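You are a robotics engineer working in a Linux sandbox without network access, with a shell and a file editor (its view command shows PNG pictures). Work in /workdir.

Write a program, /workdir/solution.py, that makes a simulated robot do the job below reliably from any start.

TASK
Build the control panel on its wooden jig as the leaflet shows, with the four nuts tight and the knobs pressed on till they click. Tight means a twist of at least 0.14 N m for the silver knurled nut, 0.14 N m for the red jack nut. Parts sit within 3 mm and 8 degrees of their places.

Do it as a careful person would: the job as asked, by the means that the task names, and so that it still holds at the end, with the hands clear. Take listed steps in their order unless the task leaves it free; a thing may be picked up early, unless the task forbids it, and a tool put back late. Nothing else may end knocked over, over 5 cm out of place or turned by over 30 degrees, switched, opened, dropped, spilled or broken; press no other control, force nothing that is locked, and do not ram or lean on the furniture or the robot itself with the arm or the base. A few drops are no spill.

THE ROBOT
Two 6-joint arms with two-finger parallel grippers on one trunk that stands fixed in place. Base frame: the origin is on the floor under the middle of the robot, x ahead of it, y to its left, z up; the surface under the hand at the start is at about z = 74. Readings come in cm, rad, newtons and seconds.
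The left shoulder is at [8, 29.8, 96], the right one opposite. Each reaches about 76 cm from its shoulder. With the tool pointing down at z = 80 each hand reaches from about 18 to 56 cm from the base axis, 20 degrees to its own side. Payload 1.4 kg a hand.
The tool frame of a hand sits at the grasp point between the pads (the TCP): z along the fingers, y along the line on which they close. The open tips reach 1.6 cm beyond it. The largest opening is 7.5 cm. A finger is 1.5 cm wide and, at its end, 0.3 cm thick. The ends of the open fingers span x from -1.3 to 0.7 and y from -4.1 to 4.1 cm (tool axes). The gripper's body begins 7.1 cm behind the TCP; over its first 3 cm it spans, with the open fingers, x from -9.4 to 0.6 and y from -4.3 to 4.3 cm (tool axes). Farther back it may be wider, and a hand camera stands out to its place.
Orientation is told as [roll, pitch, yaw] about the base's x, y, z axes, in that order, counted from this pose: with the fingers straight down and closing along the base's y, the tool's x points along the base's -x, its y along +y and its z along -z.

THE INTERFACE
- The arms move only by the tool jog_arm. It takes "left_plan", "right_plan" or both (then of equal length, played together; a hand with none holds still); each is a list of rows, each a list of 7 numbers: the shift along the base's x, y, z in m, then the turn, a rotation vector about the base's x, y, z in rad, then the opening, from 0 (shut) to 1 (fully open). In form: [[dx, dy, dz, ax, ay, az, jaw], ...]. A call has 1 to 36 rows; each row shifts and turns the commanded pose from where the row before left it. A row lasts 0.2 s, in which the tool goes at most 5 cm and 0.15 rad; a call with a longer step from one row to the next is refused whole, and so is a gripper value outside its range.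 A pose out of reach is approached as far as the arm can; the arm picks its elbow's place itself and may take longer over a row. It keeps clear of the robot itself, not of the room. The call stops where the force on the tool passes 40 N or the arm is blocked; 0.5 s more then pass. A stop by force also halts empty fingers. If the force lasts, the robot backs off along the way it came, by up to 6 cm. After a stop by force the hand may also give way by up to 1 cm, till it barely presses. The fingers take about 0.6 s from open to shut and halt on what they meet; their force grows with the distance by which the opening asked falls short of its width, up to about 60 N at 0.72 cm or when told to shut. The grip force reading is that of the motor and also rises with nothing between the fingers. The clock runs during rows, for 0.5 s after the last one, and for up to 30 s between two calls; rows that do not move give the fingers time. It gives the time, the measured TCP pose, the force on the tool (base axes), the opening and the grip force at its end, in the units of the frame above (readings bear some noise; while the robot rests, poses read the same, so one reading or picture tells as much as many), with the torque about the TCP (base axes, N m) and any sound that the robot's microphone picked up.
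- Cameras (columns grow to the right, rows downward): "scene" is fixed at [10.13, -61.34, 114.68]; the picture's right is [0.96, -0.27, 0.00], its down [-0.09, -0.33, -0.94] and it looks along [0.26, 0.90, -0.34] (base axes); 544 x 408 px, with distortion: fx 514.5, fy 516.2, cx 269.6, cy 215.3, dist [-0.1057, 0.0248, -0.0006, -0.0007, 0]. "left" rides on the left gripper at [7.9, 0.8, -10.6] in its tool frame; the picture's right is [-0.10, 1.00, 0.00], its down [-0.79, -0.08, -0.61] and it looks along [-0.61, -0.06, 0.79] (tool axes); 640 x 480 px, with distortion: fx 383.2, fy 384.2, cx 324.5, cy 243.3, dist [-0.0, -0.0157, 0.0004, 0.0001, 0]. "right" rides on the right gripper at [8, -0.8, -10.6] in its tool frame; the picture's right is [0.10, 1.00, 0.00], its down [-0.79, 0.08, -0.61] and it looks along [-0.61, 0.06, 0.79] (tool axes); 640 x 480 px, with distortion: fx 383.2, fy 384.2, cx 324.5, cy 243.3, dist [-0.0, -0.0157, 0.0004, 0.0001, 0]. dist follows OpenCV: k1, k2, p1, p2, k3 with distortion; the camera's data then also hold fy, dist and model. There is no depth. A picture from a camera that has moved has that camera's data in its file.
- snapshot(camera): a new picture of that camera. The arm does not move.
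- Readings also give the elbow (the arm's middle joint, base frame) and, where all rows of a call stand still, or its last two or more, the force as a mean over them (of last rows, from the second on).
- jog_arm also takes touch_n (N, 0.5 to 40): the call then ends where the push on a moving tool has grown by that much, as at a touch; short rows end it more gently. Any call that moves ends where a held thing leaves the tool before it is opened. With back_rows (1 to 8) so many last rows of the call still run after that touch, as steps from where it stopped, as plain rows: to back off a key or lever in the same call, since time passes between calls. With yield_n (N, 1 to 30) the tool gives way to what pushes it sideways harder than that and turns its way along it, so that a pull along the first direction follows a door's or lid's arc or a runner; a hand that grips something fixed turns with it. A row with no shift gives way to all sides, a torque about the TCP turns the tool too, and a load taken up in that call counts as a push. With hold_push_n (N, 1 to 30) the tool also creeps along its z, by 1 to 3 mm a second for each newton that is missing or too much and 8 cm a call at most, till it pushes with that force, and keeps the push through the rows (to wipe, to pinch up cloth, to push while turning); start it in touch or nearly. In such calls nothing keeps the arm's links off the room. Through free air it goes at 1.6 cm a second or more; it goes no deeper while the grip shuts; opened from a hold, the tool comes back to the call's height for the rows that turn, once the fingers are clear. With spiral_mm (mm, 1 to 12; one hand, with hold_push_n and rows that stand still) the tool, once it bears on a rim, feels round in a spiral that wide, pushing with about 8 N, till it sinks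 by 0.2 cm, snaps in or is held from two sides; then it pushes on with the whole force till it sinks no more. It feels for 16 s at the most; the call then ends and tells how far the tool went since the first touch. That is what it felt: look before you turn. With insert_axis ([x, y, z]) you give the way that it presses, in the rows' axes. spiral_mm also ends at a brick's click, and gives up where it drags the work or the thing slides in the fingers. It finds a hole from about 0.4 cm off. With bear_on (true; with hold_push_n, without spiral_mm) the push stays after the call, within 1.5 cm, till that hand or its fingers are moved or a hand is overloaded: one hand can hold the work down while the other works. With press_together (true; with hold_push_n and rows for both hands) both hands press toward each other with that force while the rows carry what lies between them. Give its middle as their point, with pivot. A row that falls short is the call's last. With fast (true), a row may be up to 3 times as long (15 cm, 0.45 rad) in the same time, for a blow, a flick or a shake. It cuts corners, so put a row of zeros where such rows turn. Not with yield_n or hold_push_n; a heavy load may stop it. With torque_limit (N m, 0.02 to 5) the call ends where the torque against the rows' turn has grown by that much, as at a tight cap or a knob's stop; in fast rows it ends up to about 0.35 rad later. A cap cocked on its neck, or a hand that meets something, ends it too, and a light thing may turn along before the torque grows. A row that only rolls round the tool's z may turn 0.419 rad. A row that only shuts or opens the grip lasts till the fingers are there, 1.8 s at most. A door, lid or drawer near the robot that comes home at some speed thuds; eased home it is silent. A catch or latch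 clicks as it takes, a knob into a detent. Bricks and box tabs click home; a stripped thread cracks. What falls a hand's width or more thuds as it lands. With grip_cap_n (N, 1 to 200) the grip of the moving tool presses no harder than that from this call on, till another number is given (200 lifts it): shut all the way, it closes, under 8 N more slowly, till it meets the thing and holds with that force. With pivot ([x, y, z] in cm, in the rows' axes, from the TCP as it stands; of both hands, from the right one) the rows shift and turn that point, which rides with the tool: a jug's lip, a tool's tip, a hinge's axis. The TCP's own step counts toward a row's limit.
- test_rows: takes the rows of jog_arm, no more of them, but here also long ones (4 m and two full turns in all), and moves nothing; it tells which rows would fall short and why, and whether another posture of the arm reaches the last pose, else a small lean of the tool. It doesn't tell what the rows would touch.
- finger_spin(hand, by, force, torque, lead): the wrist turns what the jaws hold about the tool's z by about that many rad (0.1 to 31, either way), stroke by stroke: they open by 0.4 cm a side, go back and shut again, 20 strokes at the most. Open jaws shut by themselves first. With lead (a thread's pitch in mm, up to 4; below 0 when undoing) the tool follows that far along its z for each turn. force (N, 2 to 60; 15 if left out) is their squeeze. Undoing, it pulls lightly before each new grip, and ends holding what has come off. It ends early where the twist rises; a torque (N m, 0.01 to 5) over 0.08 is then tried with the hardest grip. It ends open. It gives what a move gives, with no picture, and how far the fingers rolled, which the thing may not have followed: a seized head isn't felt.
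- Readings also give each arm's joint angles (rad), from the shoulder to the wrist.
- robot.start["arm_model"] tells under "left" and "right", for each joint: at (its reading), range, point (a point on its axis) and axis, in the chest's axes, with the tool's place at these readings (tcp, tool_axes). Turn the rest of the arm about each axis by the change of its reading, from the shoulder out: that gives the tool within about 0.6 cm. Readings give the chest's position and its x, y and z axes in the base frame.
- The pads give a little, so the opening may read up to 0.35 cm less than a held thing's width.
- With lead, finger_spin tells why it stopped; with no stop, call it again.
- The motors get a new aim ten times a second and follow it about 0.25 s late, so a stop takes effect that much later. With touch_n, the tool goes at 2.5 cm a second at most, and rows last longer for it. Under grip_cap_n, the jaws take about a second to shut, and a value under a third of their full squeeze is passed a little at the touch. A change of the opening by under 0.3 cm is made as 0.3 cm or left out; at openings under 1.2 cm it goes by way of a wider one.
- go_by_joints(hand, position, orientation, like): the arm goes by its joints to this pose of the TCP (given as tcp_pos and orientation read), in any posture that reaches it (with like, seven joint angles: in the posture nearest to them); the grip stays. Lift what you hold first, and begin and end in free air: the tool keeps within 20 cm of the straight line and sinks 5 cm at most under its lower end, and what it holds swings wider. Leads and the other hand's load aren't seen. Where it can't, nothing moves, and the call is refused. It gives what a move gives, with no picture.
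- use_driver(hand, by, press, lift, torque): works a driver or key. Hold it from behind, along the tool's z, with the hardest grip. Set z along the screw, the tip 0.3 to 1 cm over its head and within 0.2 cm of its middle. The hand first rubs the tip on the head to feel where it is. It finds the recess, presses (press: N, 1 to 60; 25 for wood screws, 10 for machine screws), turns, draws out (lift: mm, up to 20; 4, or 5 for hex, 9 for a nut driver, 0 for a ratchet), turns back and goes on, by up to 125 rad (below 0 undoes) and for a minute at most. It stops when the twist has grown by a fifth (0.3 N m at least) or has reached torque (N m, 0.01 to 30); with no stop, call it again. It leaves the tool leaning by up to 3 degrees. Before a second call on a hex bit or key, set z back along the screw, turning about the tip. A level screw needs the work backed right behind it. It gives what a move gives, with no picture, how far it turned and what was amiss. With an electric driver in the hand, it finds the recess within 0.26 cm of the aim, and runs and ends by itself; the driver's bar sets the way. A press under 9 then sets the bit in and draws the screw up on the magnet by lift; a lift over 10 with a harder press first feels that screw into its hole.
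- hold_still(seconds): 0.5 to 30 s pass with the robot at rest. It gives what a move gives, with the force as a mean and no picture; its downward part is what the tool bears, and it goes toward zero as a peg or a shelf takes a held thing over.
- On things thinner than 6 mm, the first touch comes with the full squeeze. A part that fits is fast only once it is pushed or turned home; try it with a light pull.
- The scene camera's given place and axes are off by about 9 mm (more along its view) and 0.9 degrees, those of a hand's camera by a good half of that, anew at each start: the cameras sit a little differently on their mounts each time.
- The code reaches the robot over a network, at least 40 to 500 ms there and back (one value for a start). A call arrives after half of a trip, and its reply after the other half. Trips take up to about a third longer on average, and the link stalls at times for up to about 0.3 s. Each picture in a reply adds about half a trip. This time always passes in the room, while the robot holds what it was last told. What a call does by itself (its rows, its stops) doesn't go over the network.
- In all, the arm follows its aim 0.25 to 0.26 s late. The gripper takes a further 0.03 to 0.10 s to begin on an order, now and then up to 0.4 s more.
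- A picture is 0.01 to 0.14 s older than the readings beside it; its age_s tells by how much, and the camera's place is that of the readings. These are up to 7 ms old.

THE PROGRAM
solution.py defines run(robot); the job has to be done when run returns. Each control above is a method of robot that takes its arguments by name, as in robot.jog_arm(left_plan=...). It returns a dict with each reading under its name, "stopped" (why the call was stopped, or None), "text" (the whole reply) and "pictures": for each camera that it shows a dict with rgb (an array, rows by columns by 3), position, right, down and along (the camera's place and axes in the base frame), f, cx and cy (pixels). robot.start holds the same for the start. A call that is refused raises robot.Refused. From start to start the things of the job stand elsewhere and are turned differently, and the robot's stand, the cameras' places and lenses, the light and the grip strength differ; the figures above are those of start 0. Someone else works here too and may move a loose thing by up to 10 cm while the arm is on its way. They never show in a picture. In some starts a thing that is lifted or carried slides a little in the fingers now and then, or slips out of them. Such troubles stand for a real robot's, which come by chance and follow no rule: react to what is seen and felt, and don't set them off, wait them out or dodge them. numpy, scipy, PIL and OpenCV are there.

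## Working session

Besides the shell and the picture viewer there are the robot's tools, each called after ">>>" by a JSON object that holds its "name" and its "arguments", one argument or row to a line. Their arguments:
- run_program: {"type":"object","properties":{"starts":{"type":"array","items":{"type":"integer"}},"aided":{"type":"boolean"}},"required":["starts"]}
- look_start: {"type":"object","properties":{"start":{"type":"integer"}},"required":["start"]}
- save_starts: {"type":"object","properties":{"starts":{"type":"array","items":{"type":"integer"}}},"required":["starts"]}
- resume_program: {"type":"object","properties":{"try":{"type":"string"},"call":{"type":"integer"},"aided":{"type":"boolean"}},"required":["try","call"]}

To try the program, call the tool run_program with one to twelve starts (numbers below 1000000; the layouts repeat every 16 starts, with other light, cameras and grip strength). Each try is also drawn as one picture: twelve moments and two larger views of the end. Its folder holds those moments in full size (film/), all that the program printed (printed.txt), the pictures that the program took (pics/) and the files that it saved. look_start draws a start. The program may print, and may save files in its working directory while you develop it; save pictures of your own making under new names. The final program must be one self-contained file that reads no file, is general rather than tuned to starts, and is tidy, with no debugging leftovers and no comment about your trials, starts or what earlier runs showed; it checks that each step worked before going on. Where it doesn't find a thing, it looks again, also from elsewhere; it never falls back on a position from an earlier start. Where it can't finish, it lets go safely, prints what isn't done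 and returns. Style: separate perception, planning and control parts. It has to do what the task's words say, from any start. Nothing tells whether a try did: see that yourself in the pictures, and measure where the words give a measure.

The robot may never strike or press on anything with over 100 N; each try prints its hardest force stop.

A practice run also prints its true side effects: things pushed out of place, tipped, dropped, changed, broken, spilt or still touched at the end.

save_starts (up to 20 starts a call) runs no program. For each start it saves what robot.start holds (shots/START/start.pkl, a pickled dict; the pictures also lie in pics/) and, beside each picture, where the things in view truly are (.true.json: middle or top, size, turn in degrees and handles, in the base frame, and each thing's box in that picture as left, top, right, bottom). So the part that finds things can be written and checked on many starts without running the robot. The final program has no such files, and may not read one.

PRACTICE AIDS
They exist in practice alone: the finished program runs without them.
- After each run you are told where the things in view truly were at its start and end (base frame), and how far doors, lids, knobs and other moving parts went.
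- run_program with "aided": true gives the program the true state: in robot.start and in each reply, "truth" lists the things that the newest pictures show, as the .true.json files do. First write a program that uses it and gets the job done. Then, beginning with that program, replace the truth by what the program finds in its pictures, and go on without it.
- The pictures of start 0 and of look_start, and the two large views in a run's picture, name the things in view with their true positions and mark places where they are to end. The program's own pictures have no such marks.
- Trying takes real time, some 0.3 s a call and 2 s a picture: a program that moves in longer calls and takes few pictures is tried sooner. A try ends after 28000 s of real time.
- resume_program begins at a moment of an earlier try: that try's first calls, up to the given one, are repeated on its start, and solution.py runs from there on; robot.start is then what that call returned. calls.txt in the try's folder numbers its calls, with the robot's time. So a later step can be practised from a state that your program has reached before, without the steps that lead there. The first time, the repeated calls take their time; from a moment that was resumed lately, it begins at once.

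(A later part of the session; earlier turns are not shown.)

```bash
cd /workdir && cat src/40_views.py src/45_parts.py
```

```text
# ======================================================================================
# Perception: pictures and edges
# ======================================================================================

BRIGHT_LEFT, BRIGHT_RIGHT, DARK_LINE, ANY_STEP = 1, -1, 0, 2


@dataclass
class Edges:
    """Points on a model's edges, with direction, look and the group that each belongs to."""
    points: np.ndarray
    directions: np.ndarray
    looks: np.ndarray
    groups: np.ndarray

    @classmethod
    def of(cls, pieces):
        """From pieces (polyline, number of points, look, group)."""
        points, directions = zip(*[along(line, count) for line, count, _, _ in pieces])
        counts = [piece[1] for piece in pieces]
        return cls(np.vstack(points), np.vstack(directions),
                   np.repeat([piece[2] for piece in pieces], counts),
                   np.repeat([piece[3] for piece in pieces], counts))

    def __getitem__(self, chosen):
        return Edges(*(column[chosen] for column in vars(self).values()))

    def __add__(self, other):
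        return Edges(*map(np.concatenate, zip(vars(self).values(), vars(other).values())))


class View:
    """A hand camera's picture, with the camera's pose (eye) and the tool's."""

    def __init__(self, shot):
        self.rgb = shot["rgb"].astype(np.float32)
        self.focal = np.array([shot["f"], shot["fy"]])
        self.middle = np.array([shot["cx"], shot["cy"]])
        self.distortion = np.array(shot["dist"], float)
        axes = Rotation.from_matrix(np.array([shot["right"], shot["down"], shot["along"]]).T)
        self.told = pose(axes.as_matrix(), shot["position"])
        self.grey = cv2.GaussianBlur(self.rgb @ np.float32([0.5, 0.5, 0]), (0, 0), 0.6)
        self.free = np.ones(self.grey.shape, np.uint8)
        self.eye = self.tool = np.eye(4)
        self.on_jig = False

    @cached_property
    def shades(self):
        """The colours as logarithms, in which an edge is as strong in shadow as in light."""
        return np.log(cv2.GaussianBlur(self.rgb, (0, 0), 0.6) + 25)

    def pixels(self, points, eye=None):
        local = carry(inverse(self.eye if eye is None else eye), points)
        depth = np.maximum(local[..., 2], 0.5)
        x, y = local[..., 0] / depth, local[..., 1] / depth
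        k1, k2, p1, p2, k3 = self.distortion
        r2 = np.minimum(x * x + y * y, 2.0)
        radial = 1 + r2 * (k1 + r2 * (k2 + r2 * k3))
        bent = [x * radial + 2 * p1 * x * y + p2 * (r2 + 2 * x * x),
                y * radial + p1 * (r2 + 2 * y * y) + 2 * p2 * x * y]
        return np.stack(bent, -1) * self.focal + self.middle

    @staticmethod
    def sample(image, pixels):
        pixels = pixels.astype(np.float32)
        return cv2.remap(image, pixels[..., 0], pixels[..., 1], cv2.INTER_LINEAR, borderMode=cv2.BORDER_REPLICATE)

    def sees(self, pixels, rim=3):
        size = np.array(self.grey.shape[::-1])
        index = np.clip(np.round(pixels), 0, size - 1).astype(int)
        inside = ((pixels > rim) & (pixels < size - 1 - rim)).all(-1)
        return inside & (self.free[index[..., 1], index[..., 0]] > 0)

    def mask_fingers(self, mount, opening):
        self.free[:] = 1
        self.free[375:] = 0
        heights = np.array([1.6, 0.24, -1.1, -2.2, -3.5, -7.1])
        back, thick = finger_section(heights)
        for side in (1, -1):
            corners = np.array([[(x, side * (opening / 2 + y), z) for x in (b, FINGER_FRONT) for y in (0, t)]
                                for z, b, t in zip(heights, back, thick)])
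            pixels = np.round(self.pixels(corners, mount)).astype(np.int32)
            for k in range(len(heights) - 1):
                cv2.fillConvexPoly(self.free, cv2.convexHull(pixels[k:k + 2].reshape(-1, 2)), 0)
        self.free = cv2.erode(self.free, np.ones((7, 7), np.uint8))

    def project(self, edges, eye):
        """Edge points in the picture and the normals to their left."""
        pixels = self.pixels(edges.points, eye)
        ahead = unit(self.pixels(edges.points + 0.02 * edges.directions, eye) - pixels)
        return pixels, np.stack([ahead[:, 1], -ahead[:, 0]], -1)

    def search(self, pixels, normals, looks, reach):
        """The best matching edge within reach of each pixel along its normal, and its strength."""
        steps = np.arange(-reach - 3, reach + 3.01, 0.5)
        spots = pixels[:, None] + steps[None, :, None] * normals[:, None]
        sideways = normals[:, None, ::-1] * [1, -1]
        if (looks == ANY_STEP).all():
            line = sum(self.sample(self.rgb, spots + k * sideways) for k in (-1, 0, 1)) / 3
            response = norm(line[:, 8:-4] - line[:, 4:-8]) * 0.75
        else:
            line = sum(self.sample(self.grey, spots + k * sideways) for k in (-1, 0, 1)) / 3
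            response = np.where(looks[:, None] == DARK_LINE, (line[:, 2:-10] + line[:, 10:-2]) / 2 - line[:, 6:-6],
                                (line[:, 8:-4] - line[:, 4:-8]) * looks[:, None])
        steps = steps[7:-7]
        peaks = (response[:, 1:-1] >= response[:, 2:]) & (response[:, 1:-1] >= response[:, :-2])
        best = np.argmax(peaks * response[:, 1:-1] * np.exp(-0.8 * (steps / reach) ** 2), 1)
        row = np.arange(len(best))
        before, top, after = (response[row, best + k] for k in range(3))
        found = peaks[row, best] & (top > 0)
        offset = steps[best] + 0.25 * (before - after) / np.minimum(before - 2 * top + after, -1e-6) * found
        return pixels + offset[:, None] * normals, np.where(found, top, 0)


@dataclass
class Fit:
    """The outcome of laying a model's edges on pictures."""
    frame: np.ndarray
    values: np.ndarray
    information: np.ndarray
    groups: np.ndarray
    matched: np.ndarray

    def share(self, *groups):
        chosen = np.isin(self.groups, groups) if groups else np.ones(len(self.groups), bool)
        return self.matched[chosen].sum() / (chosen.sum() + 2)


def fit_edges(views, edges_in, frame_of, information, reaches, guess=None, strong=40.0):
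    """Moves a model till its edges lie on those in the views.

    frame_of(values) is the model's pose, with values zero by prior; edges_in(view, frame, reach)
    gives the edges to look for. Bright things bleed over their edges, so a swell is fitted too.
    """
    count = len(information)
    values = np.r_[np.zeros(count) if guess is None else guess, 0.0]
    prior = np.pad(information, (0, 1))
    prior[-1, -1] = 0.3 ** -2
    for reach in reaches:
        frame, found = frame_of(values[:count]), []
        for view in views:
            edges = edges_in(view, frame, reach)
            pixels, normals = view.project(edges, inverse(frame) @ view.eye)
            seen = view.sees(pixels)
            if seen.sum() >= 4:
                edges, normals = edges[seen], normals[seen]
                found.append((view, edges, normals) + view.search(pixels[seen], normals, edges.looks, reach))
        if not found:
            return Fit(frame, values[:count], information, np.zeros(0, int), np.zeros(0, bool))
        strength = np.concatenate([entry[4] for entry in found])
        weights = np.clip(strength / strong, 0, 1) ** 2 * (strength > 0.2 * strong)

        def misfit(trial):
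            back = inverse(frame_of(trial[:count]))
            return np.concatenate([((view.pixels(edges.points, back @ view.eye) - targets) * normals).sum(1)
                                   - trial[-1] * (edges.looks % 2 * edges.looks)
                                   for view, edges, normals, targets, _ in found])

        values, total = least_squares(misfit, values, 0 * values, prior, weights, max(0.7, 0.6 * reach))
    matched = (np.abs(misfit(values)) < 0.9) & (weights > 0.08)
    return Fit(frame_of(values[:count]), values[:count], inverse(inverse(total)[:count, :count]),
               np.concatenate([entry[1].groups for entry in found]), matched)


# ======================================================================================
# Perception: the fingers and the jig
# ======================================================================================

def finger_edges(opening):
    """The outline of both fingers as their own camera sees it, in the tool's frame."""
    pieces = []
    back, thick = FINGER_BACK[:4], FINGER_THICKNESS[:4]
    lines = [([(FINGER_FRONT, 0.05, TIP), (FINGER_FRONT, thick[0][0] - 0.05, TIP)], 8),
             ([(back[0][0], 0, TIP), (FINGER_FRONT - 0.05, 0, TIP)], 8)]
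    for k in range(3):
        lines.append(([(x, 0, z) for x, z in (back[k + 1], back[k])], 12))
        lines.append(([(FINGER_FRONT, y, z) for y, z in thick[k:k + 2]], 16))
    for side in (1, -1):
        pieces += [((np.array(line) + [0, opening / 2 + 0.013, 0]) * [1, side, 1], count, side, side)
                   for line, count in lines]
    return Edges.of(pieces)


def find_mount(view, nominal):
    """How the camera sits on the hand, from a picture of the open fingers."""
    edges = finger_edges(FULL_OPENING)
    information = spread([0.4] * 3, [0.006] * 3)
    view.eye = nominal
    pixels, normals = view.project(edges, nominal)
    image = cv2.GaussianBlur(np.log(view.rgb.max(2) + 20), (0, 0), 1.5)
    slides = np.stack(np.meshgrid(*[np.arange(-52, 53, 1.5)] * 2), -1).reshape(-1, 1, 2)
    near_tip = edges.points[:, 2] > 0.3
    for side in (1, -1):
        own = edges.groups == side
        outward = 4 * normals[own] * edges.looks[own, None]
        step = view.sample(image, pixels[own] + slides + outward) - view.sample(image, pixels[own] + slides - outward)
        pixels[own] += slides[(step.clip(-0.7, 0.7) @ (1 + 2 * near_tip[own])).argmax()]
    guess, _ = least_squares(lambda six: (view.pixels(edges.points, twist(six) @ nominal) - pixels)[near_tip].ravel() / 4,
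                             np.zeros(6), np.zeros(6), information, rounds=3)
    return fit_edges([view], lambda *_: edges, lambda six: inverse(twist(six)), information, (8, 5, 3, 2, 2), guess, 30)


OUTLINE, LETTERS, FIRST_POCKET = 0, 1, 2


def jig_edges():
    (long_x, long_y), pieces = JIG_HALF, []
    inner = JIG_HALF - JIG_CORNER
    for k, corner in enumerate([(1, 1), (-1, 1), (-1, -1), (1, -1)]):
        pieces.append((arc(inner * corner, JIG_CORNER, k * np.pi / 2, (k + 1) * np.pi / 2), 4, BRIGHT_LEFT, OUTLINE))
    for side in (1, -1):
        pieces.append((side * np.array([(long_x, -inner[1]), (long_x, inner[1])]), 80, BRIGHT_LEFT, OUTLINE))
        pieces.append((side * np.array([(inner[0], long_y), (-inner[0], long_y)]), 30, BRIGHT_LEFT, OUTLINE))
    for k, ((x, y, _), radius, strokes) in enumerate(zip(POCKETS, POCKET_RADII, LABELS)):
        half, end = SLOT_HALF_WIDTH, x - SLOT_LENGTH
        sweep, neck = np.pi - np.arcsin(half / radius) - 0.1, x - np.sqrt(radius ** 2 - half ** 2) - 0.1
        rim = [(arc((x, y), radius, -sweep, sweep), 28), ([(neck, y + half), (end + 0.1, y + half)], 7),
               ([(end, y + half - 0.1), (end, y - half + 0.1)], 7), ([(end + 0.1, y - half), (neck, y - half)], 7)]
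        pieces += [(line, count, BRIGHT_RIGHT, FIRST_POCKET + k) for line, count in rim]
        for stroke in map(np.array, strokes):
            pieces.append((np.c_[LABEL_X + stroke[:, 1], y - stroke[:, 0]], 12 if len(stroke) > 2 else 4,
                           DARK_LINE, LETTERS))
    return Edges.of(pieces)


JIG_EDGES = jig_edges()


def track_jig(view, doubt, covers=(), strict=False):
    """Corrects the view's pose on the jig's edges. Gives the tool's covariance, or None."""
    tool, eye = view.tool, view.eye
    shown = JIG_EDGES[~hidden(JIG_EDGES.points, eye[:3, 3], covers, margin=0.15)]

    def edges_in(_view, _frame, reach):
        return shown[(shown.groups == OUTLINE) | (reach < 5) | ((shown.groups != LETTERS) & (reach < 8))]

    def frame_of(six):
        return tool @ inverse(twist(six)) @ inverse(tool)

    pixels = 383 * doubt / norm(eye[:3, 3])
    reaches = [reach for reach in (32, 20, 12, 7) if reach < 3.5 * pixels] + [4, 3, 2]
    fit = fit_edges([view], edges_in, frame_of, spread([doubt] * 3, [0.06 * doubt] * 3), reaches)
    inner = fit.share(*range(LETTERS, FIRST_POCKET + 4))
    if fit.matched.sum() < 70 or fit.share(OUTLINE) < 0.55 or inner < 0.4:
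        return None
    if strict and (fit.matched.sum() < 220 or fit.share(LETTERS) < 0.45):
        return None
    view.eye, view.tool = inverse(fit.frame) @ eye, inverse(fit.frame) @ tool
    return inverse(fit.information)


def jig_guesses(view):
    """Poses, in the view's frame of reference, where a block of wood of the jig's size lies on the mat."""
    cell = 0.3
    ground = np.stack(np.meshgrid(np.arange(-25, 30, cell), np.arange(-40, 40, cell), [TABLE / 2], indexing="ij"), -1)
    ground = ground[:, :, 0]
    pixels = view.pixels(ground)
    seen, colour = view.sees(pixels), view.sample(view.rgb, pixels)
    if seen.sum() < 2000:
        return []
    warmth = (colour[..., 0] - colour[..., 2]) / (colour[..., 0] + colour[..., 2] + 20)
    wood = np.clip((warmth - np.percentile(warmth[seen], 8) - 0.08) / 0.12, 0, 1)
    wood = ((2 * wood - 1) * seen).astype(np.float32)
    grid = np.stack(np.meshgrid(np.arange(-36, 37) * cell, np.arange(-48, 49) * cell, indexing="ij"), -1)
    yaws, scores = np.radians(np.arange(-27, 28, 3)), []
    for yaw in yaws:
        beyond = (np.abs(grid @ turn_about(2, yaw)[:2, :2]) - JIG_HALF).max(-1)
        inside, around = beyond < 0, (beyond > 0.6) & (beyond < 2.6)
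        means = [cv2.filter2D(wood, -1, (part / part.sum()).astype(np.float32), borderType=cv2.BORDER_CONSTANT)
                 for part in (inside, around)]
        scores.append(means[0].clip(0) * (-means[1]).clip(0))
    scores, guesses = np.array(scores), []
    while len(guesses) < 3 and scores.max() > 0.12:
        k, i, j = np.unravel_index(scores.argmax(), scores.shape)
        guesses.append(upright(np.r_[ground[i, j, :2], 0], yaws[k]))
        scores[:, max(i - 8, 0):i + 9, max(j - 8, 0):j + 9] = 0
    return guesses


def find_jig(view):
    """Looks for the jig anywhere in the view; as track_jig."""
    eye, tool = view.eye, view.tool
    for guess in jig_guesses(view):
        view.eye, view.tool = inverse(guess) @ eye, inverse(guess) @ tool
        covariance = track_jig(view, 1.5, strict=True)
        if covariance is not None:
            return covariance
    view.eye, view.tool = eye, tool
    return None


# ======================================================================================
# Perception: the loose parts
# ======================================================================================

FIRST_HOLE, FLANK, TAB_EDGE = 4, 10, 11
TIPPED = 0.5  # the lean from which on a part no longer counts as upright


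def fixed_edges(kind):
    """The edges of a part that don't depend on where it is seen from."""
    if kind is PLATE:
        body = kind.solids[0]
        wide, narrow = body.middle[1] + body.half[1], body.middle[1] - body.half[1]
        flare = np.arcsin(body.taper)
        head = arc((0, wide), body.radius + body.taper * body.half[1], -flare, np.pi + flare)
        tail = arc((0, narrow), body.radius - body.taper * body.half[1], np.pi + flare, 2 * np.pi - flare)
        lines = [(head, 30, 0), (tail, 24, 1), ([head[-1], tail[0]], 50, 2), ([tail[-1], head[0]], 50, 3)]
        lines += [(arc(hole, 0.51), 16, FIRST_HOLE + k) for k, hole in enumerate(PLATE_HOLES)]
    else:
        lines = [(arc((0, 0), radius, z=z), 36 if radius > 0.6 else 20, k) for k, (radius, z) in enumerate(kind.rings)]
    if kind.has_tab:
        lines += [([(-1.0, y, 0.31), (-2.05, y, 0.31)], 5, TAB_EDGE) for y in (0.8, -0.8)]
        for y in (-0.552, 0, 0.552):
            lines += [([(-1.7, y + s, 0.43), (-2.3, y + s, 0.43)], 3, TAB_EDGE) for s in (0.15, -0.15)]
            lines += [([(x, y - 0.07, 0.43), (x, y + 0.07, 0.43)], 2, TAB_EDGE) for x in (-1.645, -2.355)]
    looks = {0: BRIGHT_RIGHT, 1: BRIGHT_LEFT} if kind is KNOB else {}
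    return Edges.of([(line, count, looks.get(group, ANY_STEP), group) for line, count, group in lines])


def tipped_edges(kind):
    """The edges of a round part that show from the side and from below."""
    rings = {KNOB: ((1.346, 0), (1.346, 0.2), (0.92, 1.8))}.get(kind, kind.rings + ((0.53, 0),) * (kind in NUTS))
    pieces = [(arc((0, 0), radius, z=z), 36 if radius > 0.6 else 20, ANY_STEP, k) for k, (radius, z) in enumerate(rings)]
    for z in (0.1, 0.31) if kind.has_tab else ():
        corners = [(-0.8, 0.8, z), (-2.05, 0.8, z), (-2.05, -0.8, z), (-0.8, -0.8, z)]
        pieces += [(line, 6, ANY_STEP, TAB_EDGE) for line in zip(corners, corners[1:])]
    return Edges.of(pieces)


FIXED_EDGES = {kind: fixed_edges(kind) for kind in KIT}
TIPPED_EDGES = {kind: tipped_edges(kind) for kind in KIT if kind is not PLATE}


def flank_edges(kind, eye, looks):
    """The straight outlines of a part's cylinders, for an eye in the part's frame."""
    pieces = []
    for solid in kind.solids:
        if solid.half == (0, 0) and solid.high - solid.low > 0.35:
            swing = np.arccos(solid.radius / norm(eye[:2]))
            for angle, look in zip(np.arctan2(eye[1], eye[0]) + np.array([swing, -swing]), looks):
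                spot = solid.radius * np.cos(angle), solid.radius * np.sin(angle)
                pieces.append(([spot + (solid.low,), spot + (solid.high,)], 6, look, FLANK))
    return Edges.of(pieces)


def part_edges(kind, frame, eye, covers=(), tipped=False):
    """The edges of a part that can be seen from the eye. Of a tipped knob, only the outline shows."""
    local = carry(inverse(frame), eye)
    edges, looks = FIXED_EDGES[kind], (ANY_STEP, ANY_STEP)
    if kind is PLATE:
        outward = np.cross(edges.directions, UP) * np.where(edges.groups < FIRST_HOLE, 1, -1)[:, None]
        side_shows = ((local - edges.points) * outward).sum(1) > 0
        edges = replace(edges, points=edges.points - np.outer(side_shows, UP) * PLATE_THICKNESS * 0.6)
    else:
        if tipped or lean(frame) > TIPPED:
            edges = TIPPED_EDGES[kind]
            if kind is KNOB:
                edges = edges[~hidden(edges.points, 10 * (kind.middle - local), [Thing(kind)], margin=-0.05)]
        elif kind is KNOB:
            looks = BRIGHT_RIGHT, BRIGHT_LEFT
        if norm(local[:2]) > 2:
            edges = edges + flank_edges(kind, local, looks)
        edges = edges[~hidden(edges.points, local, [Thing(kind)], margin=-0.05 if kind is KNOB else -0.02)]
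    return edges[~hidden(carry(frame, edges.points), eye, covers, margin=0.05)]


def fit_part(kind, frame, views, information, reaches, covers=(), strong=40.0):
    """Fits a part's pose; the prior is on its shift and turn in its own frame."""
    return fit_edges(views, lambda view, now, _: part_edges(kind, now, view.eye[:3, 3], covers),
                     lambda six: frame @ twist(six), information, reaches, strong=strong)
```

```bash
cd /workdir && cat src/50_search.py src/55_strays.py
```

```text
# ======================================================================================
# Perception: searching the table
# ======================================================================================

CELL = 0.1
GROUND = np.stack(np.meshgrid(np.arange(-21, 21, CELL), np.arange(-28, 28, CELL), [0], indexing="ij"), -1)[:, :, 0]
MAT = np.array([(x, y, TABLE) for x in range(-16, 17) for y in range(-19, 20) if abs(x) > 5 or abs(y) > 11])
NEAR_TABLE, ANY_HEIGHT = np.array([0.2, 0.8, 1.4]), np.arange(0.2, 7, 0.62)
SIGNATURES = {VOLUME: ((1.2, 1.4, 0.7), (0.435, 2.0, 0.3)), JACK: ((0.99, 1.4, 0.5), (0.465, 2.0, 0.25), (0.272, 2.0, 0.25)),
              SILVER_NUT: ((0.85, 0.8, 0.55), (0.467, 0.8, 0.45)), RED_NUT: ((1.05, 0.8, 0.55), (0.467, 0.8, 0.45)),
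              KNOB: ((1.346, 0.05, 0.45), (0.711, 2.0, 0.55))}  # rings: radius, height, weight


def edge_field(view, grid):
    """On a grid of points: cosine and sine of twice the edges' direction, faded out where there is no edge."""
    pixels = view.pixels(grid)
    image = view.sample(view.shades, pixels)
    dy, dx = cv2.Sobel(image, -1, 1, 0), cv2.Sobel(image, -1, 0, 1)
    scale = view.sees(pixels) / ((dx * dx + dy * dy).sum(-1) + 0.5)
    return [(part.sum(-1) * scale).astype(np.float32) for part in (dx * dx - dy * dy, 2 * dx * dy)]


class Overhead:
    """A view seen from straight above, level by level, as the way its edges run."""

    def __init__(self, view):
        self.view, self.levels = view, {}

    def level(self, height):
        if height not in self.levels:
            self.levels[height] = edge_field(self.view, GROUND + [0, 0, TABLE + height])
        return self.levels[height]

    def ring(self, radius, height):
        """For each cell, how clearly a ring shows around it, from -1 to 1."""
        span = int(radius / CELL) + 3
        x, y = np.mgrid[-span:span + 1, -span:span + 1] * CELL
        band, angle = np.exp(-0.5 * ((np.hypot(x, y) - radius) / 0.05) ** 2), 2 * np.arctan2(y, x)
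        return sum(cv2.filter2D(part, -1, (band * wave / band.sum()).astype(np.float32))
                   for part, wave in zip(self.level(height), (np.cos(angle), np.sin(angle))))


def clearness(view, points, covers, around=1.0):
    """How well the view shows things at these places, from 0 to 1."""
    eye = view.eye[:3, 3]
    seen = np.mean([view.sees(view.pixels(points + around * np.array(side))) for side in
                    ((1, 0, 0), (-1, 0, 0), (0, 1, 0), (0, -1, 0))], 0) ** 3
    away = norm(eye - points)
    steep = np.clip((eye[2] - points[:, 2]) / away, 0, 1)
    return seen * ~hidden(points, eye, covers, 0.2) * steep ** 3 * np.minimum(26 / away, 1) ** 2


def fused(views, maps, covers, height):
    """The mean of the views' maps, each counted by how well it shows the place."""
    coarse = GROUND[2::5, 2::5] + [0, 0, TABLE + height]
    weights = [cv2.resize(clearness(view, coarse.reshape(-1, 3), covers).reshape(coarse.shape[:2]),
                          GROUND.shape[1::-1]) for view in views]
    slop = np.ones((3, 3), np.uint8)
    return [sum(weight * cv2.dilate(one, slop) for weight, one in zip(weights, column)) / (sum(weights) + 0.15)
            for column in zip(*maps)]


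def peaks(score, least, apart):
    """Cells at which the score is highest, best first."""
    score = score.copy()
    while score.max() > least:
        cell = np.unravel_index(score.argmax(), score.shape)
        yield cell
        cv2.circle(score, (int(cell[1]), int(cell[0])), int(apart / CELL), 0, -1)


def turned_to_tab(kind, frame, views):
    """The pose, turned about the part's axis till its tab best explains the edges around it."""
    if not kind.has_tab:
        return frame
    edges = (TIPPED_EDGES if lean(frame) > TIPPED else FIXED_EDGES)[kind]
    tab = edges[edges.groups == TAB_EDGE]
    yaws = np.radians(np.arange(0, 360, 5))
    turns = np.swapaxes(turn_about(2, yaws), 1, 2)
    points, directions = (tab.points @ turns).reshape(-1, 3), (tab.directions @ turns).reshape(-1, 3)
    edges, total, count = Edges(points, directions, np.full(len(points), ANY_STEP), None), 0, 8
    for view in views:
        eye = inverse(frame) @ view.eye
        pixels, normals = view.project(edges, eye)
        seen = view.sees(pixels) & ~kind.solids[0].blocks(points, eye[:3, 3], 0.05)
        strength = np.minimum(view.search(pixels, normals, edges.looks, 2)[1], 70)
        total, count = total + (strength * seen).reshape(len(yaws), -1).sum(1), count + seen.reshape(len(yaws), -1).sum(1)
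    return frame @ upright((0, 0, 0), yaws[np.argmax(total / count)])


def tint(kind, frame, view):
    """How much redder and how much bluer than the mat a part's broadest face is, as logarithms."""
    face = arc((0, 0), (kind.rings[1][0] + 0.46) / 2, z=kind.rings[1][1])
    face = face[~hidden(face, carry(inverse(frame), view.eye[:3, 3]), [Thing(kind)], -0.02)]
    mat = view.pixels(MAT)
    if view.sees(mat).sum() < 20 or not len(face):
        return np.zeros(2)
    colours = [np.median(view.sample(view.rgb, pixels[None])[0], 0) + 10
               for pixels in (view.pixels(carry(frame, face)), mat[view.sees(mat)])]
    red, green, blue = np.log(colours[0] / colours[1])
    return np.array([red - green, blue - red])


def clearest(views, points, covers, most):
    """The views that show these places best."""
    marks = np.array([clearness(view, points, covers).mean() for view in views])
    return [views[k] for k in np.argsort(-marks)[:most] if marks[k] > max(0.3 * marks.max(), 0.01)]


def measure_part(kind, place, views, covers, doubt=0.2):
    """Fits an upright part to each view. Gives its mean pose and the share of its edges that were found."""
    frame = turned_to_tab(kind, upright(place), views)
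    information = spread(doubt, doubt, 0.02, 0.003, 0.003, 0.08 if kind.has_tab else 0.001)
    fits = [fit_part(kind, frame, [view], information, (4, 3, 2), covers) for view in views]
    trust = [fit.share() ** 4 * (3 if view.on_jig else 1) + 1e-6 for fit, view in zip(fits, views)]
    values = np.average([fit.values for fit in fits], 0, trust) * [1, 1, 0, 0, 0, 1]
    return frame @ twist(values), np.mean([fit.share() for fit in fits])


def name_part(place, kinds, views, covers):
    """The part that stands at a place, if one does."""
    views = clearest(views, place[None] + [0, 0, 0.8], covers, 3)
    if not views:
        return None
    kind, frame, share = max(((kind, *measure_part(kind, place, views, covers)) for kind in kinds), key=lambda one: one[2])
    if share < 0.53:
        return None
    if kind is not KNOB:
        red, blue = np.mean([tint(kind, frame, view) for view in views], 0)
        if (kind is RED_NUT) != (red > 0.45):
            return None
        if kind is VOLUME and blue > 0.12:
            kind = TONE
    return Thing(kind, frame)


def measure_plate(frames, views, covers, reaches=(12, 7, 4, 3, 2)):
    """The best fit of the plate, begun from each of these poses."""
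    return max((fit_part(PLATE, frame, views, spread(0.5, 0.5, 0.5, 0.12, 0.2, 0.08), reaches, covers) for frame in frames),
               key=Fit.share)


def likely_plate(holes, heights, place, yaw):
    """The height and pitch at which a plate near this place best explains the maps of holes, as a pose."""
    pitches = turn_about(0, np.radians([0, 8, -8, 16, -16, 24, -24]))
    frames = np.array([upright(place + (TABLE + z) * UP, yaw) @ pose(pitch) for pitch in pitches for z in heights])
    spots = PLATE_HOLES @ np.swapaxes(frames[:, :3, :3], 1, 2) + frames[:, None, :3, 3]
    cells = np.clip(np.round((spots - GROUND[0, 0])[..., :2] / CELL), 0, np.array(GROUND.shape[:2]) - 1).astype(int)
    gaps = np.abs(spots[..., 2:] - TABLE - heights)
    scores = holes[gaps.argmin(-1), cells[..., 0], cells[..., 1]] * (gaps.min(-1) < 0.5)
    return frames[np.argmax(scores.mean(1) - 0.2 * lean(frames))]


def find_plate(views, covers, heights):
    """The plate, found by its row of holes; they may be at any of these heights over the table."""
    maps = [[overhead.ring(0.51, z) for z in heights] for overhead in map(Overhead, views)]
    holes = np.array([cv2.dilate(level.astype(np.float32), np.ones((3, 3), np.uint8))
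                      for level in fused(views, maps, covers, np.mean(heights))])
    anywhere = holes.max(0)
    best, yaws, fits = np.zeros(anywhere.shape), np.zeros(anywhere.shape), []
    for yaw in np.radians(np.arange(-90, 90, 1.5)):
        row = sum(cv2.warpAffine(anywhere, np.array([[1, 0, -dy], [0, 1, -dx]]), anywhere.shape[::-1])
                  for dx, dy, _ in carry(upright((0, 0, 0), yaw), PLATE_HOLES) / CELL) / 4
        yaws[row > best], best = yaw, np.maximum(row, best)
    for cell in islice(peaks(best, 0.2, 2.0), 2 + len(heights) // 2):
        frame = likely_plate(holes, heights, GROUND[cell], yaws[cell])
        fits.append(measure_plate([frame @ upright((0, 0, 0), end) @ pose(turn_about(1, roll))
                                   for end in (0, np.pi) for roll in (0, 0.3, -0.3)],
                                  clearest(views, carry(frame, PLATE_HOLES), covers, 4), covers))
        if fits[-1].share() > 0.9:
            break
    fit = max(fits, key=Fit.share, default=None)
    return Thing(PLATE, settled(PLATE, fit.frame)) if fit and fit.share() > 0.5 else None


def has_room(part, things):
    """Whether a part can truly stand there, without being sunk into other things."""
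    foot = carry(part.frame, arc((0, 0), part.kind.solids[0].radius - 0.35, z=0.15))
    return all(thing.distance(foot).min() > 0 for thing in things)


def search_table(views, covers):
    """The parts that stand on the table in the views."""
    maps = [[sum(weight * overhead.ring(radius, z) for radius, z, weight in rings) for rings in SIGNATURES.values()]
            for overhead in map(Overhead, views)]
    scores, found = np.array(fused(views, maps, covers, 0.8)), []
    for cell in peaks(scores.max(0), 0.2, 1.3):
        place, own = GROUND[cell] + [0, 0, TABLE], scores[:, cell[0], cell[1]]
        if all(thing.distance(place[None] + [0, 0, 0.3])[0] > 0.5 for thing in found + covers):
            kinds = [kind for kind, score in zip(SIGNATURES, own) if score > 0.6 * own.max()]
            part = name_part(place, kinds, views, covers + found)
            if part and has_room(part, covers + found):
                found.append(part)
    return found


# ======================================================================================
# Perception: closer looks
# ======================================================================================

FAINT = 25.0  # the contrast that will do for an edge in the hand's shadow


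def settled(kind, frame):
    """A measured pose, made exact if the thing rests flat on the table, and never sunk into it."""
    heights = carry(frame, [(x, y, 0) for x in (-1.8, 1.8) for y in (-7, 7)])[:, 2] if kind is PLATE else frame[2, 3:]
    heights = heights - lying(kind, TABLE * UP, 0)[2, 3]
    if heights.max() < 0.3:
        return lying(kind, np.r_[frame[:2, 3], TABLE], heading(frame))
    return shift(z=max(0.0, -heights.min())) @ frame


def measure_again(thing, view, covers):
    """The best fit of a loose thing near where it was last seen."""
    if thing.is_stray:
        return fit_stray(thing.kind, thing.frame, [view], covers, 0.5)
    if thing.kind is PLATE:
        information = spread(0.3, 0.3, 0.08, 0.02, 0.05, 0.04)
    else:
        information = spread(0.3, 0.3, 0.04, 0.003, 0.003, 0.06 if thing.kind.has_tab else 0.001)
    return max((fit_part(thing.kind, thing.frame, [view], information, reaches, covers, FAINT)
                for reaches in ((6, 4, 3, 2), (14, 8, 5, 3, 2))), key=Fit.share)


def measure_held(kind, held, view, covers):
    """The best fit of a thing between the fingers; the pads leave it free only in their own plane."""
    axes = np.kron(np.eye(2), turn_about(2, np.arctan2(-held[1, 0], held[1, 1])))

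    def fit_from(start, doubt, reaches):
        information = spread(0.15 * doubt, 0.04, 0.06 * doubt, 0.01 + 0.03 * (kind is PLATE), 0.03 * doubt,
                             0.08 if kind.has_tab or kind is PLATE else 0.001)
        fits = [fit_part(kind, start @ upright((0, 0, 0), yaw), [view], axes @ information @ axes.T, reaches, covers, FAINT)
                for yaw in ((0, -0.14, 0.14, -0.28, 0.28) if kind.has_tab else (0,))]
        marks = [fit.matched[fit.groups == TAB_EDGE].sum() - 0.55 * (fit.groups == TAB_EDGE).sum() for fit in fits]
        return fits[np.argmax(marks)] if max(marks) > max(marks[0], 0) + 4 else fits[0]

    unmoved = fit_from(view.tool @ held, 1, (5, 3, 2, 2))
    if unmoved.share() > 0.72:
        return unmoved
    slides = (0, 0.35, -0.35, 0.7, -0.7) + (1.1, -1.1, 1.5, -1.5) * (kind is PLATE)
    slid = max((fit_from(view.tool @ shift(x=x) @ held, 3, (10, 6, 3, 2, 2)) for x in slides), key=Fit.share)
    return slid if slid.share() > unmoved.share() + 0.12 else unmoved


def measure_seated(kind, seat, view, covers, heights=(0.0,)):
    """The best fit of a thing at its seat or, by one of these heights, above it."""
    information = spread(0.06, 0.06, 0.15, 0.03, 0.03, 0.05 if kind.has_tab or kind is PLATE else 0.001)
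    return max((fit_part(kind, shift(z=z) @ seat, [view], information, (5, 3, 2, 2), covers) for z in heights), key=Fit.share)


# ======================================================================================
# Perception: parts that have fallen, and lie anywhere and anyhow
# ======================================================================================

STEP = 0.15
AXES = np.array([(np.sqrt(1 - z * z) * np.cos(2.39996 * k), np.sqrt(1 - z * z) * np.sin(2.39996 * k), z)
                 for k, z in enumerate(np.linspace(0.999, -0.999, 300))])
EVERYWHERE = np.array([(x, y, TABLE + z) for x in range(-16, 17, 4) for y in range(-24, 25, 4) for z in (2, 6)])
CUBE = np.stack(np.meshgrid(*[np.arange(-1.95, 2, STEP)] * 2, np.arange(-1.9, 2, 0.2)), -1).reshape(-1, 3)


def about_middle(kind, place, axis):
    """The pose of a part that has its middle at this place and its axis this way."""
    return pose(turn_to(axis), place) @ shift(*-kind.middle)


def girth(kind):
    """The least and the greatest distance from a part's middle to what it rests on."""
    return min(kind.height / 2, kind.radius), np.hypot(kind.height / 2, kind.solids[0].radius)


@cache
def stencils(kind):
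    """A part's outline as an edge field, seen along z, for each of the AXES.

    Edges along and across the part's axis are kept apart, so that a straight line can't pass for a part.
    """
    span = int(girth(kind)[1] / STEP) + 2
    cells, fields = np.arange(-span, span + 1) * STEP, []
    for axis in AXES:
        frame = about_middle(kind, (0, 0, 0), axis)
        edges = part_edges(kind, frame, 21 * UP, tipped=True)
        edges = edges[edges.groups != TAB_EDGE]
        points, ways = carry(frame, edges.points), edges.directions @ frame[:2, :3].T
        rows, columns = (np.maximum(1 - np.abs(cells - one[:, None] * 21 / (21 - points[:, 2:])) / STEP, 0) for one in points.T[:2])
        angles = 2 * np.arctan2(ways[:, 1], ways[:, 0])
        weights = norm(ways) * (np.outer([1, -1], np.cos(angles - 2 * np.arctan2(axis[1], axis[0]))) > 0)
        weights /= weights.sum(1, keepdims=True) + 5
        fields.append(np.einsum("hp,cp,pi,pj->hcij", weights, [-np.cos(angles), -np.sin(angles)], rows, columns, optimize=True))
    return np.array(fields, np.float32)


def stencil_scores(kind, view, places):
    """For each of some close-lying places and each of the AXES, how well the part's outline shows there."""
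    middle = places.mean(0)
    away = norm(view.eye[:3, 3] - middle)
    axes = turn_to((view.eye[:3, 3] - middle) / away)
    local = (places - middle) @ axes
    cells = np.round(local[:, :2] * away / (away - local[:, 2:]) / STEP).astype(int)
    size = stencils(kind).shape[-1]
    lines = [(np.arange(3 * (low - size // 2), 3 * (high + size // 2 + 1)) - 1) * STEP / 3
             for low, high in zip(cells.min(0), cells.max(0))]
    grid = middle + np.stack(np.meshgrid(*lines, indexing="ij"), -1) @ axes[:, :2].T
    field = np.array([cv2.resize(part, None, fx=1 / 3, fy=1 / 3, interpolation=cv2.INTER_AREA) for part in edge_field(view, grid)])
    field = np.array([cv2.GaussianBlur(part, (3, 3), 0.55) for part in field])
    used, index = np.unique(cells - cells.min(0), axis=0, return_inverse=True)
    patches = np.lib.stride_tricks.sliding_window_view(field, (2, size, size))[0, used[:, 0], used[:, 1]]
    scores = patches.reshape(len(used), -1) @ stencils(kind).reshape(2 * len(AXES), -1).T
    scores = np.minimum(scores[:, ::2], scores[:, 1::2])
    return scores[:, (AXES @ axes @ AXES.T).argmax(1)][index.ravel()]


def may_rest(kind, places, things):
    """Whether a part could have its middle at these places, lying on the table or on other things."""
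    (least, most), gap = girth(kind), places[:, 2] - TABLE
    free, borne = gap > least - 0.25, gap < most + 0.2
    for thing in things:
        if norm(places[0, :2] - thing.place[:2]) < thing.kind.extent + 9:
            local = carry(inverse(thing.frame), places)
            for solid in thing.kind.solids:
                gap = solid.distance(local)
                borne |= gap < most + 0.2
                if solid.radius > 0.5 or thing.kind is REST:
                    free &= gap > least - 0.25 - POCKET_DEPTH * (thing.kind is JIG)
    return free & borne


def unexplained(view, things):
    """The view with the edges of the jig and of known parts blanked out."""
    eye, top = view.eye[:3, 3], JIG_EDGES[JIG_EDGES.groups == OUTLINE]
    jig = JIG_EDGES + replace(top, points=top.points + TABLE * UP)
    known = [(np.eye(4), jig[~hidden(jig.points, eye, things, -0.05)])]
    known += [(thing.frame, part_edges(thing.kind, thing.frame, eye, [other for other in things if other is not thing]))
              for thing in things if thing.kind in KIT]
    view = copy(view)
    view.free = view.free.copy()
    for frame, edges in known:
        ends = view.pixels(carry(frame, edges.points[:, None] + [[-0.15], [0.15]] * edges.directions[:, None]))
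        cv2.polylines(view.free, list(np.round(ends).astype(np.int32)), False, 0, 3)
    return view


def stray_guesses(kind, centre, views, covers, most=1):
    """Scores and poses for a part within 2 cm of this centre, the best first and no two alike."""
    places = centre + CUBE
    places = places[may_rest(kind, places, [thing for thing in covers if thing.kind is not SHELF])]
    if not len(places):
        return []
    views = clearest(views, places[::len(places) // 20 + 1], covers, 4)
    if not views:
        return []
    weights = [np.sqrt(clearness(view, places, covers))[:, None] for view in views]
    scores = sum(weight * stencil_scores(kind, view, places) for weight, view in zip(weights, views)) / (sum(weights) + 0.4)
    guesses = []
    for _ in range(most):
        place, axis = np.unravel_index(scores.argmax(), scores.shape)
        guesses.append((scores[place, axis], about_middle(kind, places[place], AXES[axis])))
        scores[np.ix_(norm(places - places[place]) < 1.2, AXES @ AXES[axis] > 0.8)] = -1
    return guesses


def stray_spots(kind, views, covers, last_touch, in_vain):
    """The places where a fallen part of this kind most likely is, the best first."""
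    views = [unexplained(view, covers) for view in views]
    guesses = [guess for centre in EVERYWHERE for guess in stray_guesses(kind, centre, views, covers)]
    places = np.array([carry(frame, kind.middle) for _, frame in guesses]).reshape(-1, 3)
    costs = 0.0015 * norm(places - last_touch) - [score for score, _ in guesses]
    costs += 0.05 * sum(norm(places - place) < 1.5 for place in in_vain)
    return places[best_apart(places, costs, 5, 2.0)]


def fit_stray(kind, frame, views, covers, doubt=1.0):
    """Fits a part that may lie anyhow; the prior is about its middle."""
    middle = shift(*kind.middle)
    information = spread([0.2 * doubt] * 3, [0.15 * doubt] * 2, 0.1 * doubt if kind.has_tab else 0.001)
    return fit_edges(views, lambda view, now, _: part_edges(kind, now, view.eye[:3, 3], covers),
                     lambda six: frame @ middle @ twist(six) @ inverse(middle), information, (5, 4, 3, 2), strong=FAINT)


def is_resting(kind, frame, things):
    """Whether a part at this pose touches the table or other things, and isn't sunk into any."""
    points = carry(frame, np.vstack([rims(kind), rims(kind) * [0.6, 0.6, 1]]))
    gaps = [points[:, 2].min() - TABLE] + [thing.distance(points).min() for thing in things]
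    give = [0.35] + [0.35 + POCKET_DEPTH * (thing.kind is JIG) for thing in things]
    return min(gaps) < 0.5 + 0.3 * kind.has_tab and min(np.add(gaps, give)) > 0


def evidence(kind, frame, view, covers):
    """How much of a part's outline shows clearly, in cm, counted in the direction in which it is least."""
    edges, eye = part_edges(kind, frame, view.eye[:3, 3], covers), inverse(frame) @ view.eye
    pixels, normals = view.project(edges, eye)
    seen = view.sees(pixels)
    if not seen.any():
        return 0.0
    spots = pixels[:, None] + np.linspace(-1.5, 1.5, 5)[:, None] * normals[:, None]
    across, lengthwise = (norm(view.sample(view.shades, spots + way[:, None]) - view.sample(view.shades, spots - way[:, None])) ** 2
                          for way in (1.5 * normals, 1.5 * normals[:, ::-1] * [1, -1]))
    clear = ((across - lengthwise) / (across + lengthwise + 0.02)).max(1)
    lengths = 0.17 * norm(np.cross(edges.directions, unit(eye[:3, 3] - edges.points)))
    return np.linalg.eigvalsh(normals.T @ (normals * ((2 * clear - 0.8) * lengths * seen)[:, None]))[0]


def measure_stray(kind, place, views, covers, top=UP):
    """The evidence for a fallen part near this place, and the part if that is enough.

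    A nut looks much the same either way round, so its top is taken to face more or less toward `top`.
    """
    views, options = clearest(views, place[None], covers, 4), [(0, 0.0, None)]
    rests = [unexplained(view, covers) for view in views]
    for _, frame in stray_guesses(kind, place, rests, covers, 6):
        fit = fit_stray(kind, turned_to_tab(kind, frame, views), views, covers)
        frame = turned_over(kind, fit.frame) if kind in NUTS and fit.frame[:3, 2] @ top < 0 else fit.frame
        shown = np.mean([evidence(kind, frame, view, covers) for view in rests])
        if shown > 0.45 and is_resting(kind, frame, covers):
            stands = lean(frame) < 0.15 and frame[2, 3] < TABLE + 0.3
            options.append((fit.matched.sum() + 5 * len(views) * shown, shown, Thing(kind, settled(kind, frame) if stands else frame)))
    return max(options, key=lambda option: option[0])[1:]
```

```bash
cd /workdir && cp -r src dev/src_ctx10 && awk 'length>120{print FILENAME":"FNR": "length}' src/*.py | wc -l; which black ruff autopep8 yapf 2>/dev/null; cat > dev/unused.py <<'EOF'
import ast,glob,re,collections
s=''.join(open(p).read() for p in sorted(glob.glob('/workdir/src/[0-9]*.py')))
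t=ast.parse(s)
used=collections.Counter()
for n in ast.walk(t):
    if isinstance(n,ast.Name) and isinstance(n.ctx,ast.Load): used[n.id]+=1
    if isinstance(n,ast.Attribute) and isinstance(n.ctx,ast.Load): used[n.attr]+=1
for n in ast.walk(t):
    names=[]
    if isinstance(n,(ast.FunctionDef,ast.ClassDef)): names=[n.name]
    if isinstance(n,(ast.Import,ast.ImportFrom)): names=[a.asname or a.name for a in n.names]
    if isinstance(n,ast.Name) and isinstance(n.ctx,ast.Store): names=[n.id]
    if isinstance(n,ast.Attribute) and isinstance(n.ctx,ast.Store): names=[n.attr]
    for x in names:
        if not used[x] and not x.startswith('_'): print('unused',x,n.lineno)
for f in ast.walk(t):
    if isinstance(f,ast.FunctionDef):
        loads={n.id for n in ast.walk(f) if isinstance(n,ast.Name) and isinstance(n.ctx,ast.Load)}
        for a in f.args.args:
            if a.arg not in loads and a.arg not in('self',) and not a.arg.startswith('_'): print('unused arg',f.name,a.arg)
        for n in ast.walk(f):
            if isinstance(n,ast.Name) and isinstance(n.ctx,ast.Store) and n.id not in loads and n.id!='_': print('unused local',f.name,n.id)
import builtins
defined=set(dir(builtins))|{n.name for n in ast.walk(t) if isinstance(n,(ast.FunctionDef,ast.ClassDef))}|{n.id for n in ast.walk(t) if isinstance(n,ast.Name) and isinstance(n.ctx,ast.Store)}|{a.arg for a in ast.walk(t) if isinstance(a,ast.arg)}|{a.asname or a.name for n in ast.walk(t) if isinstance(n,(ast.Import,ast.ImportFrom)) for a in n.names}|{n.name for n in ast.walk(t) if isinstance(n,ast.ExceptHandler)}
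print('undefined',{n.id for n in ast.walk(t) if isinstance(n,ast.Name)}-defined)
EOF
python dev/unused.py; awk 'length>120{print FILENAME":"FNR": "substr($0,1,70)}' src/*.py | sed 's/src\///; s/  */ /g'
```

```text
22
unused JOINTS 163
undefined set()
30_things.py:90: rings=((1.2, 0.1), (1.2, 1.4), (0.435, 1.4), (0.435, 2.0), 
40_views.py:198: guess, _ = least_squares(lambda six: (view.pixels(edges.points, tw
45_parts.py:33: pieces = [(arc((0, 0), radius, z=z), 36 if radius > 0.6 else 20, A
50_search.py:9: SIGNATURES = {VOLUME: ((1.2, 1.4, 0.7), (0.435, 2.0, 0.3)), JACK: ((0.
50_search.py:87: total, count = total + (strength * seen).reshape(len(yaws), -1
50_search.py:125: kind, frame, share = max(((kind, *measure_part(kind, place, views,
50_search.py:139: return max((fit_part(PLATE, frame, views, spread(0.5, 0.5, 0.5, 0.
50_search.py:232: fits = [fit_part(kind, start @ upright((0, 0, 0), yaw), [view]
50_search.py:248: return max((fit_part(kind, shift(z=z) @ seat, [view], information,
55_strays.py:35: rows, columns = (np.maximum(1 - np.abs(cells - one[:, None] * 
55_strays.py:39: fields.append(np.einsum("hp,cp,pi,pj->hcij", weights, [-np.cos
55_strays.py:54: field = np.array([cv2.resize(part, None, fx=1 / 3, fy=1 / 3, inter
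55_strays.py:103: scores = sum(weight * stencil_scores(kind, view, places) for weigh
55_strays.py:146: across, lengthwise = (norm(view.sample(view.shades, spots + way[:,
55_strays.py:166: options.append((fit.matched.sum() + 5 * len(views) * shown
65_grips.py:160: costs = visit_costs(bench, arm, seat @ grips, kind.width + 1.0
80_skills.py:57: for spot in ((34, -4, 0.25), (27, -3, 0), (34, 9, 0.25), (27, 
80_skills.py:86: """The arm and the pose from which a place is best seen, not f
85_handling.py:33: search(self.look_over(SURVEY + change * bench.chance.uniform(-
85_handling.py:35: search(self.look_over(blind_spots(bench, views, self.cover
85_handling.py:156: _, found = measure_stray(part.kind, place, list(self.views
90_job.py:191: plan = plan_transfer(self.bench, self.arms, knob, knob.frame, 
```

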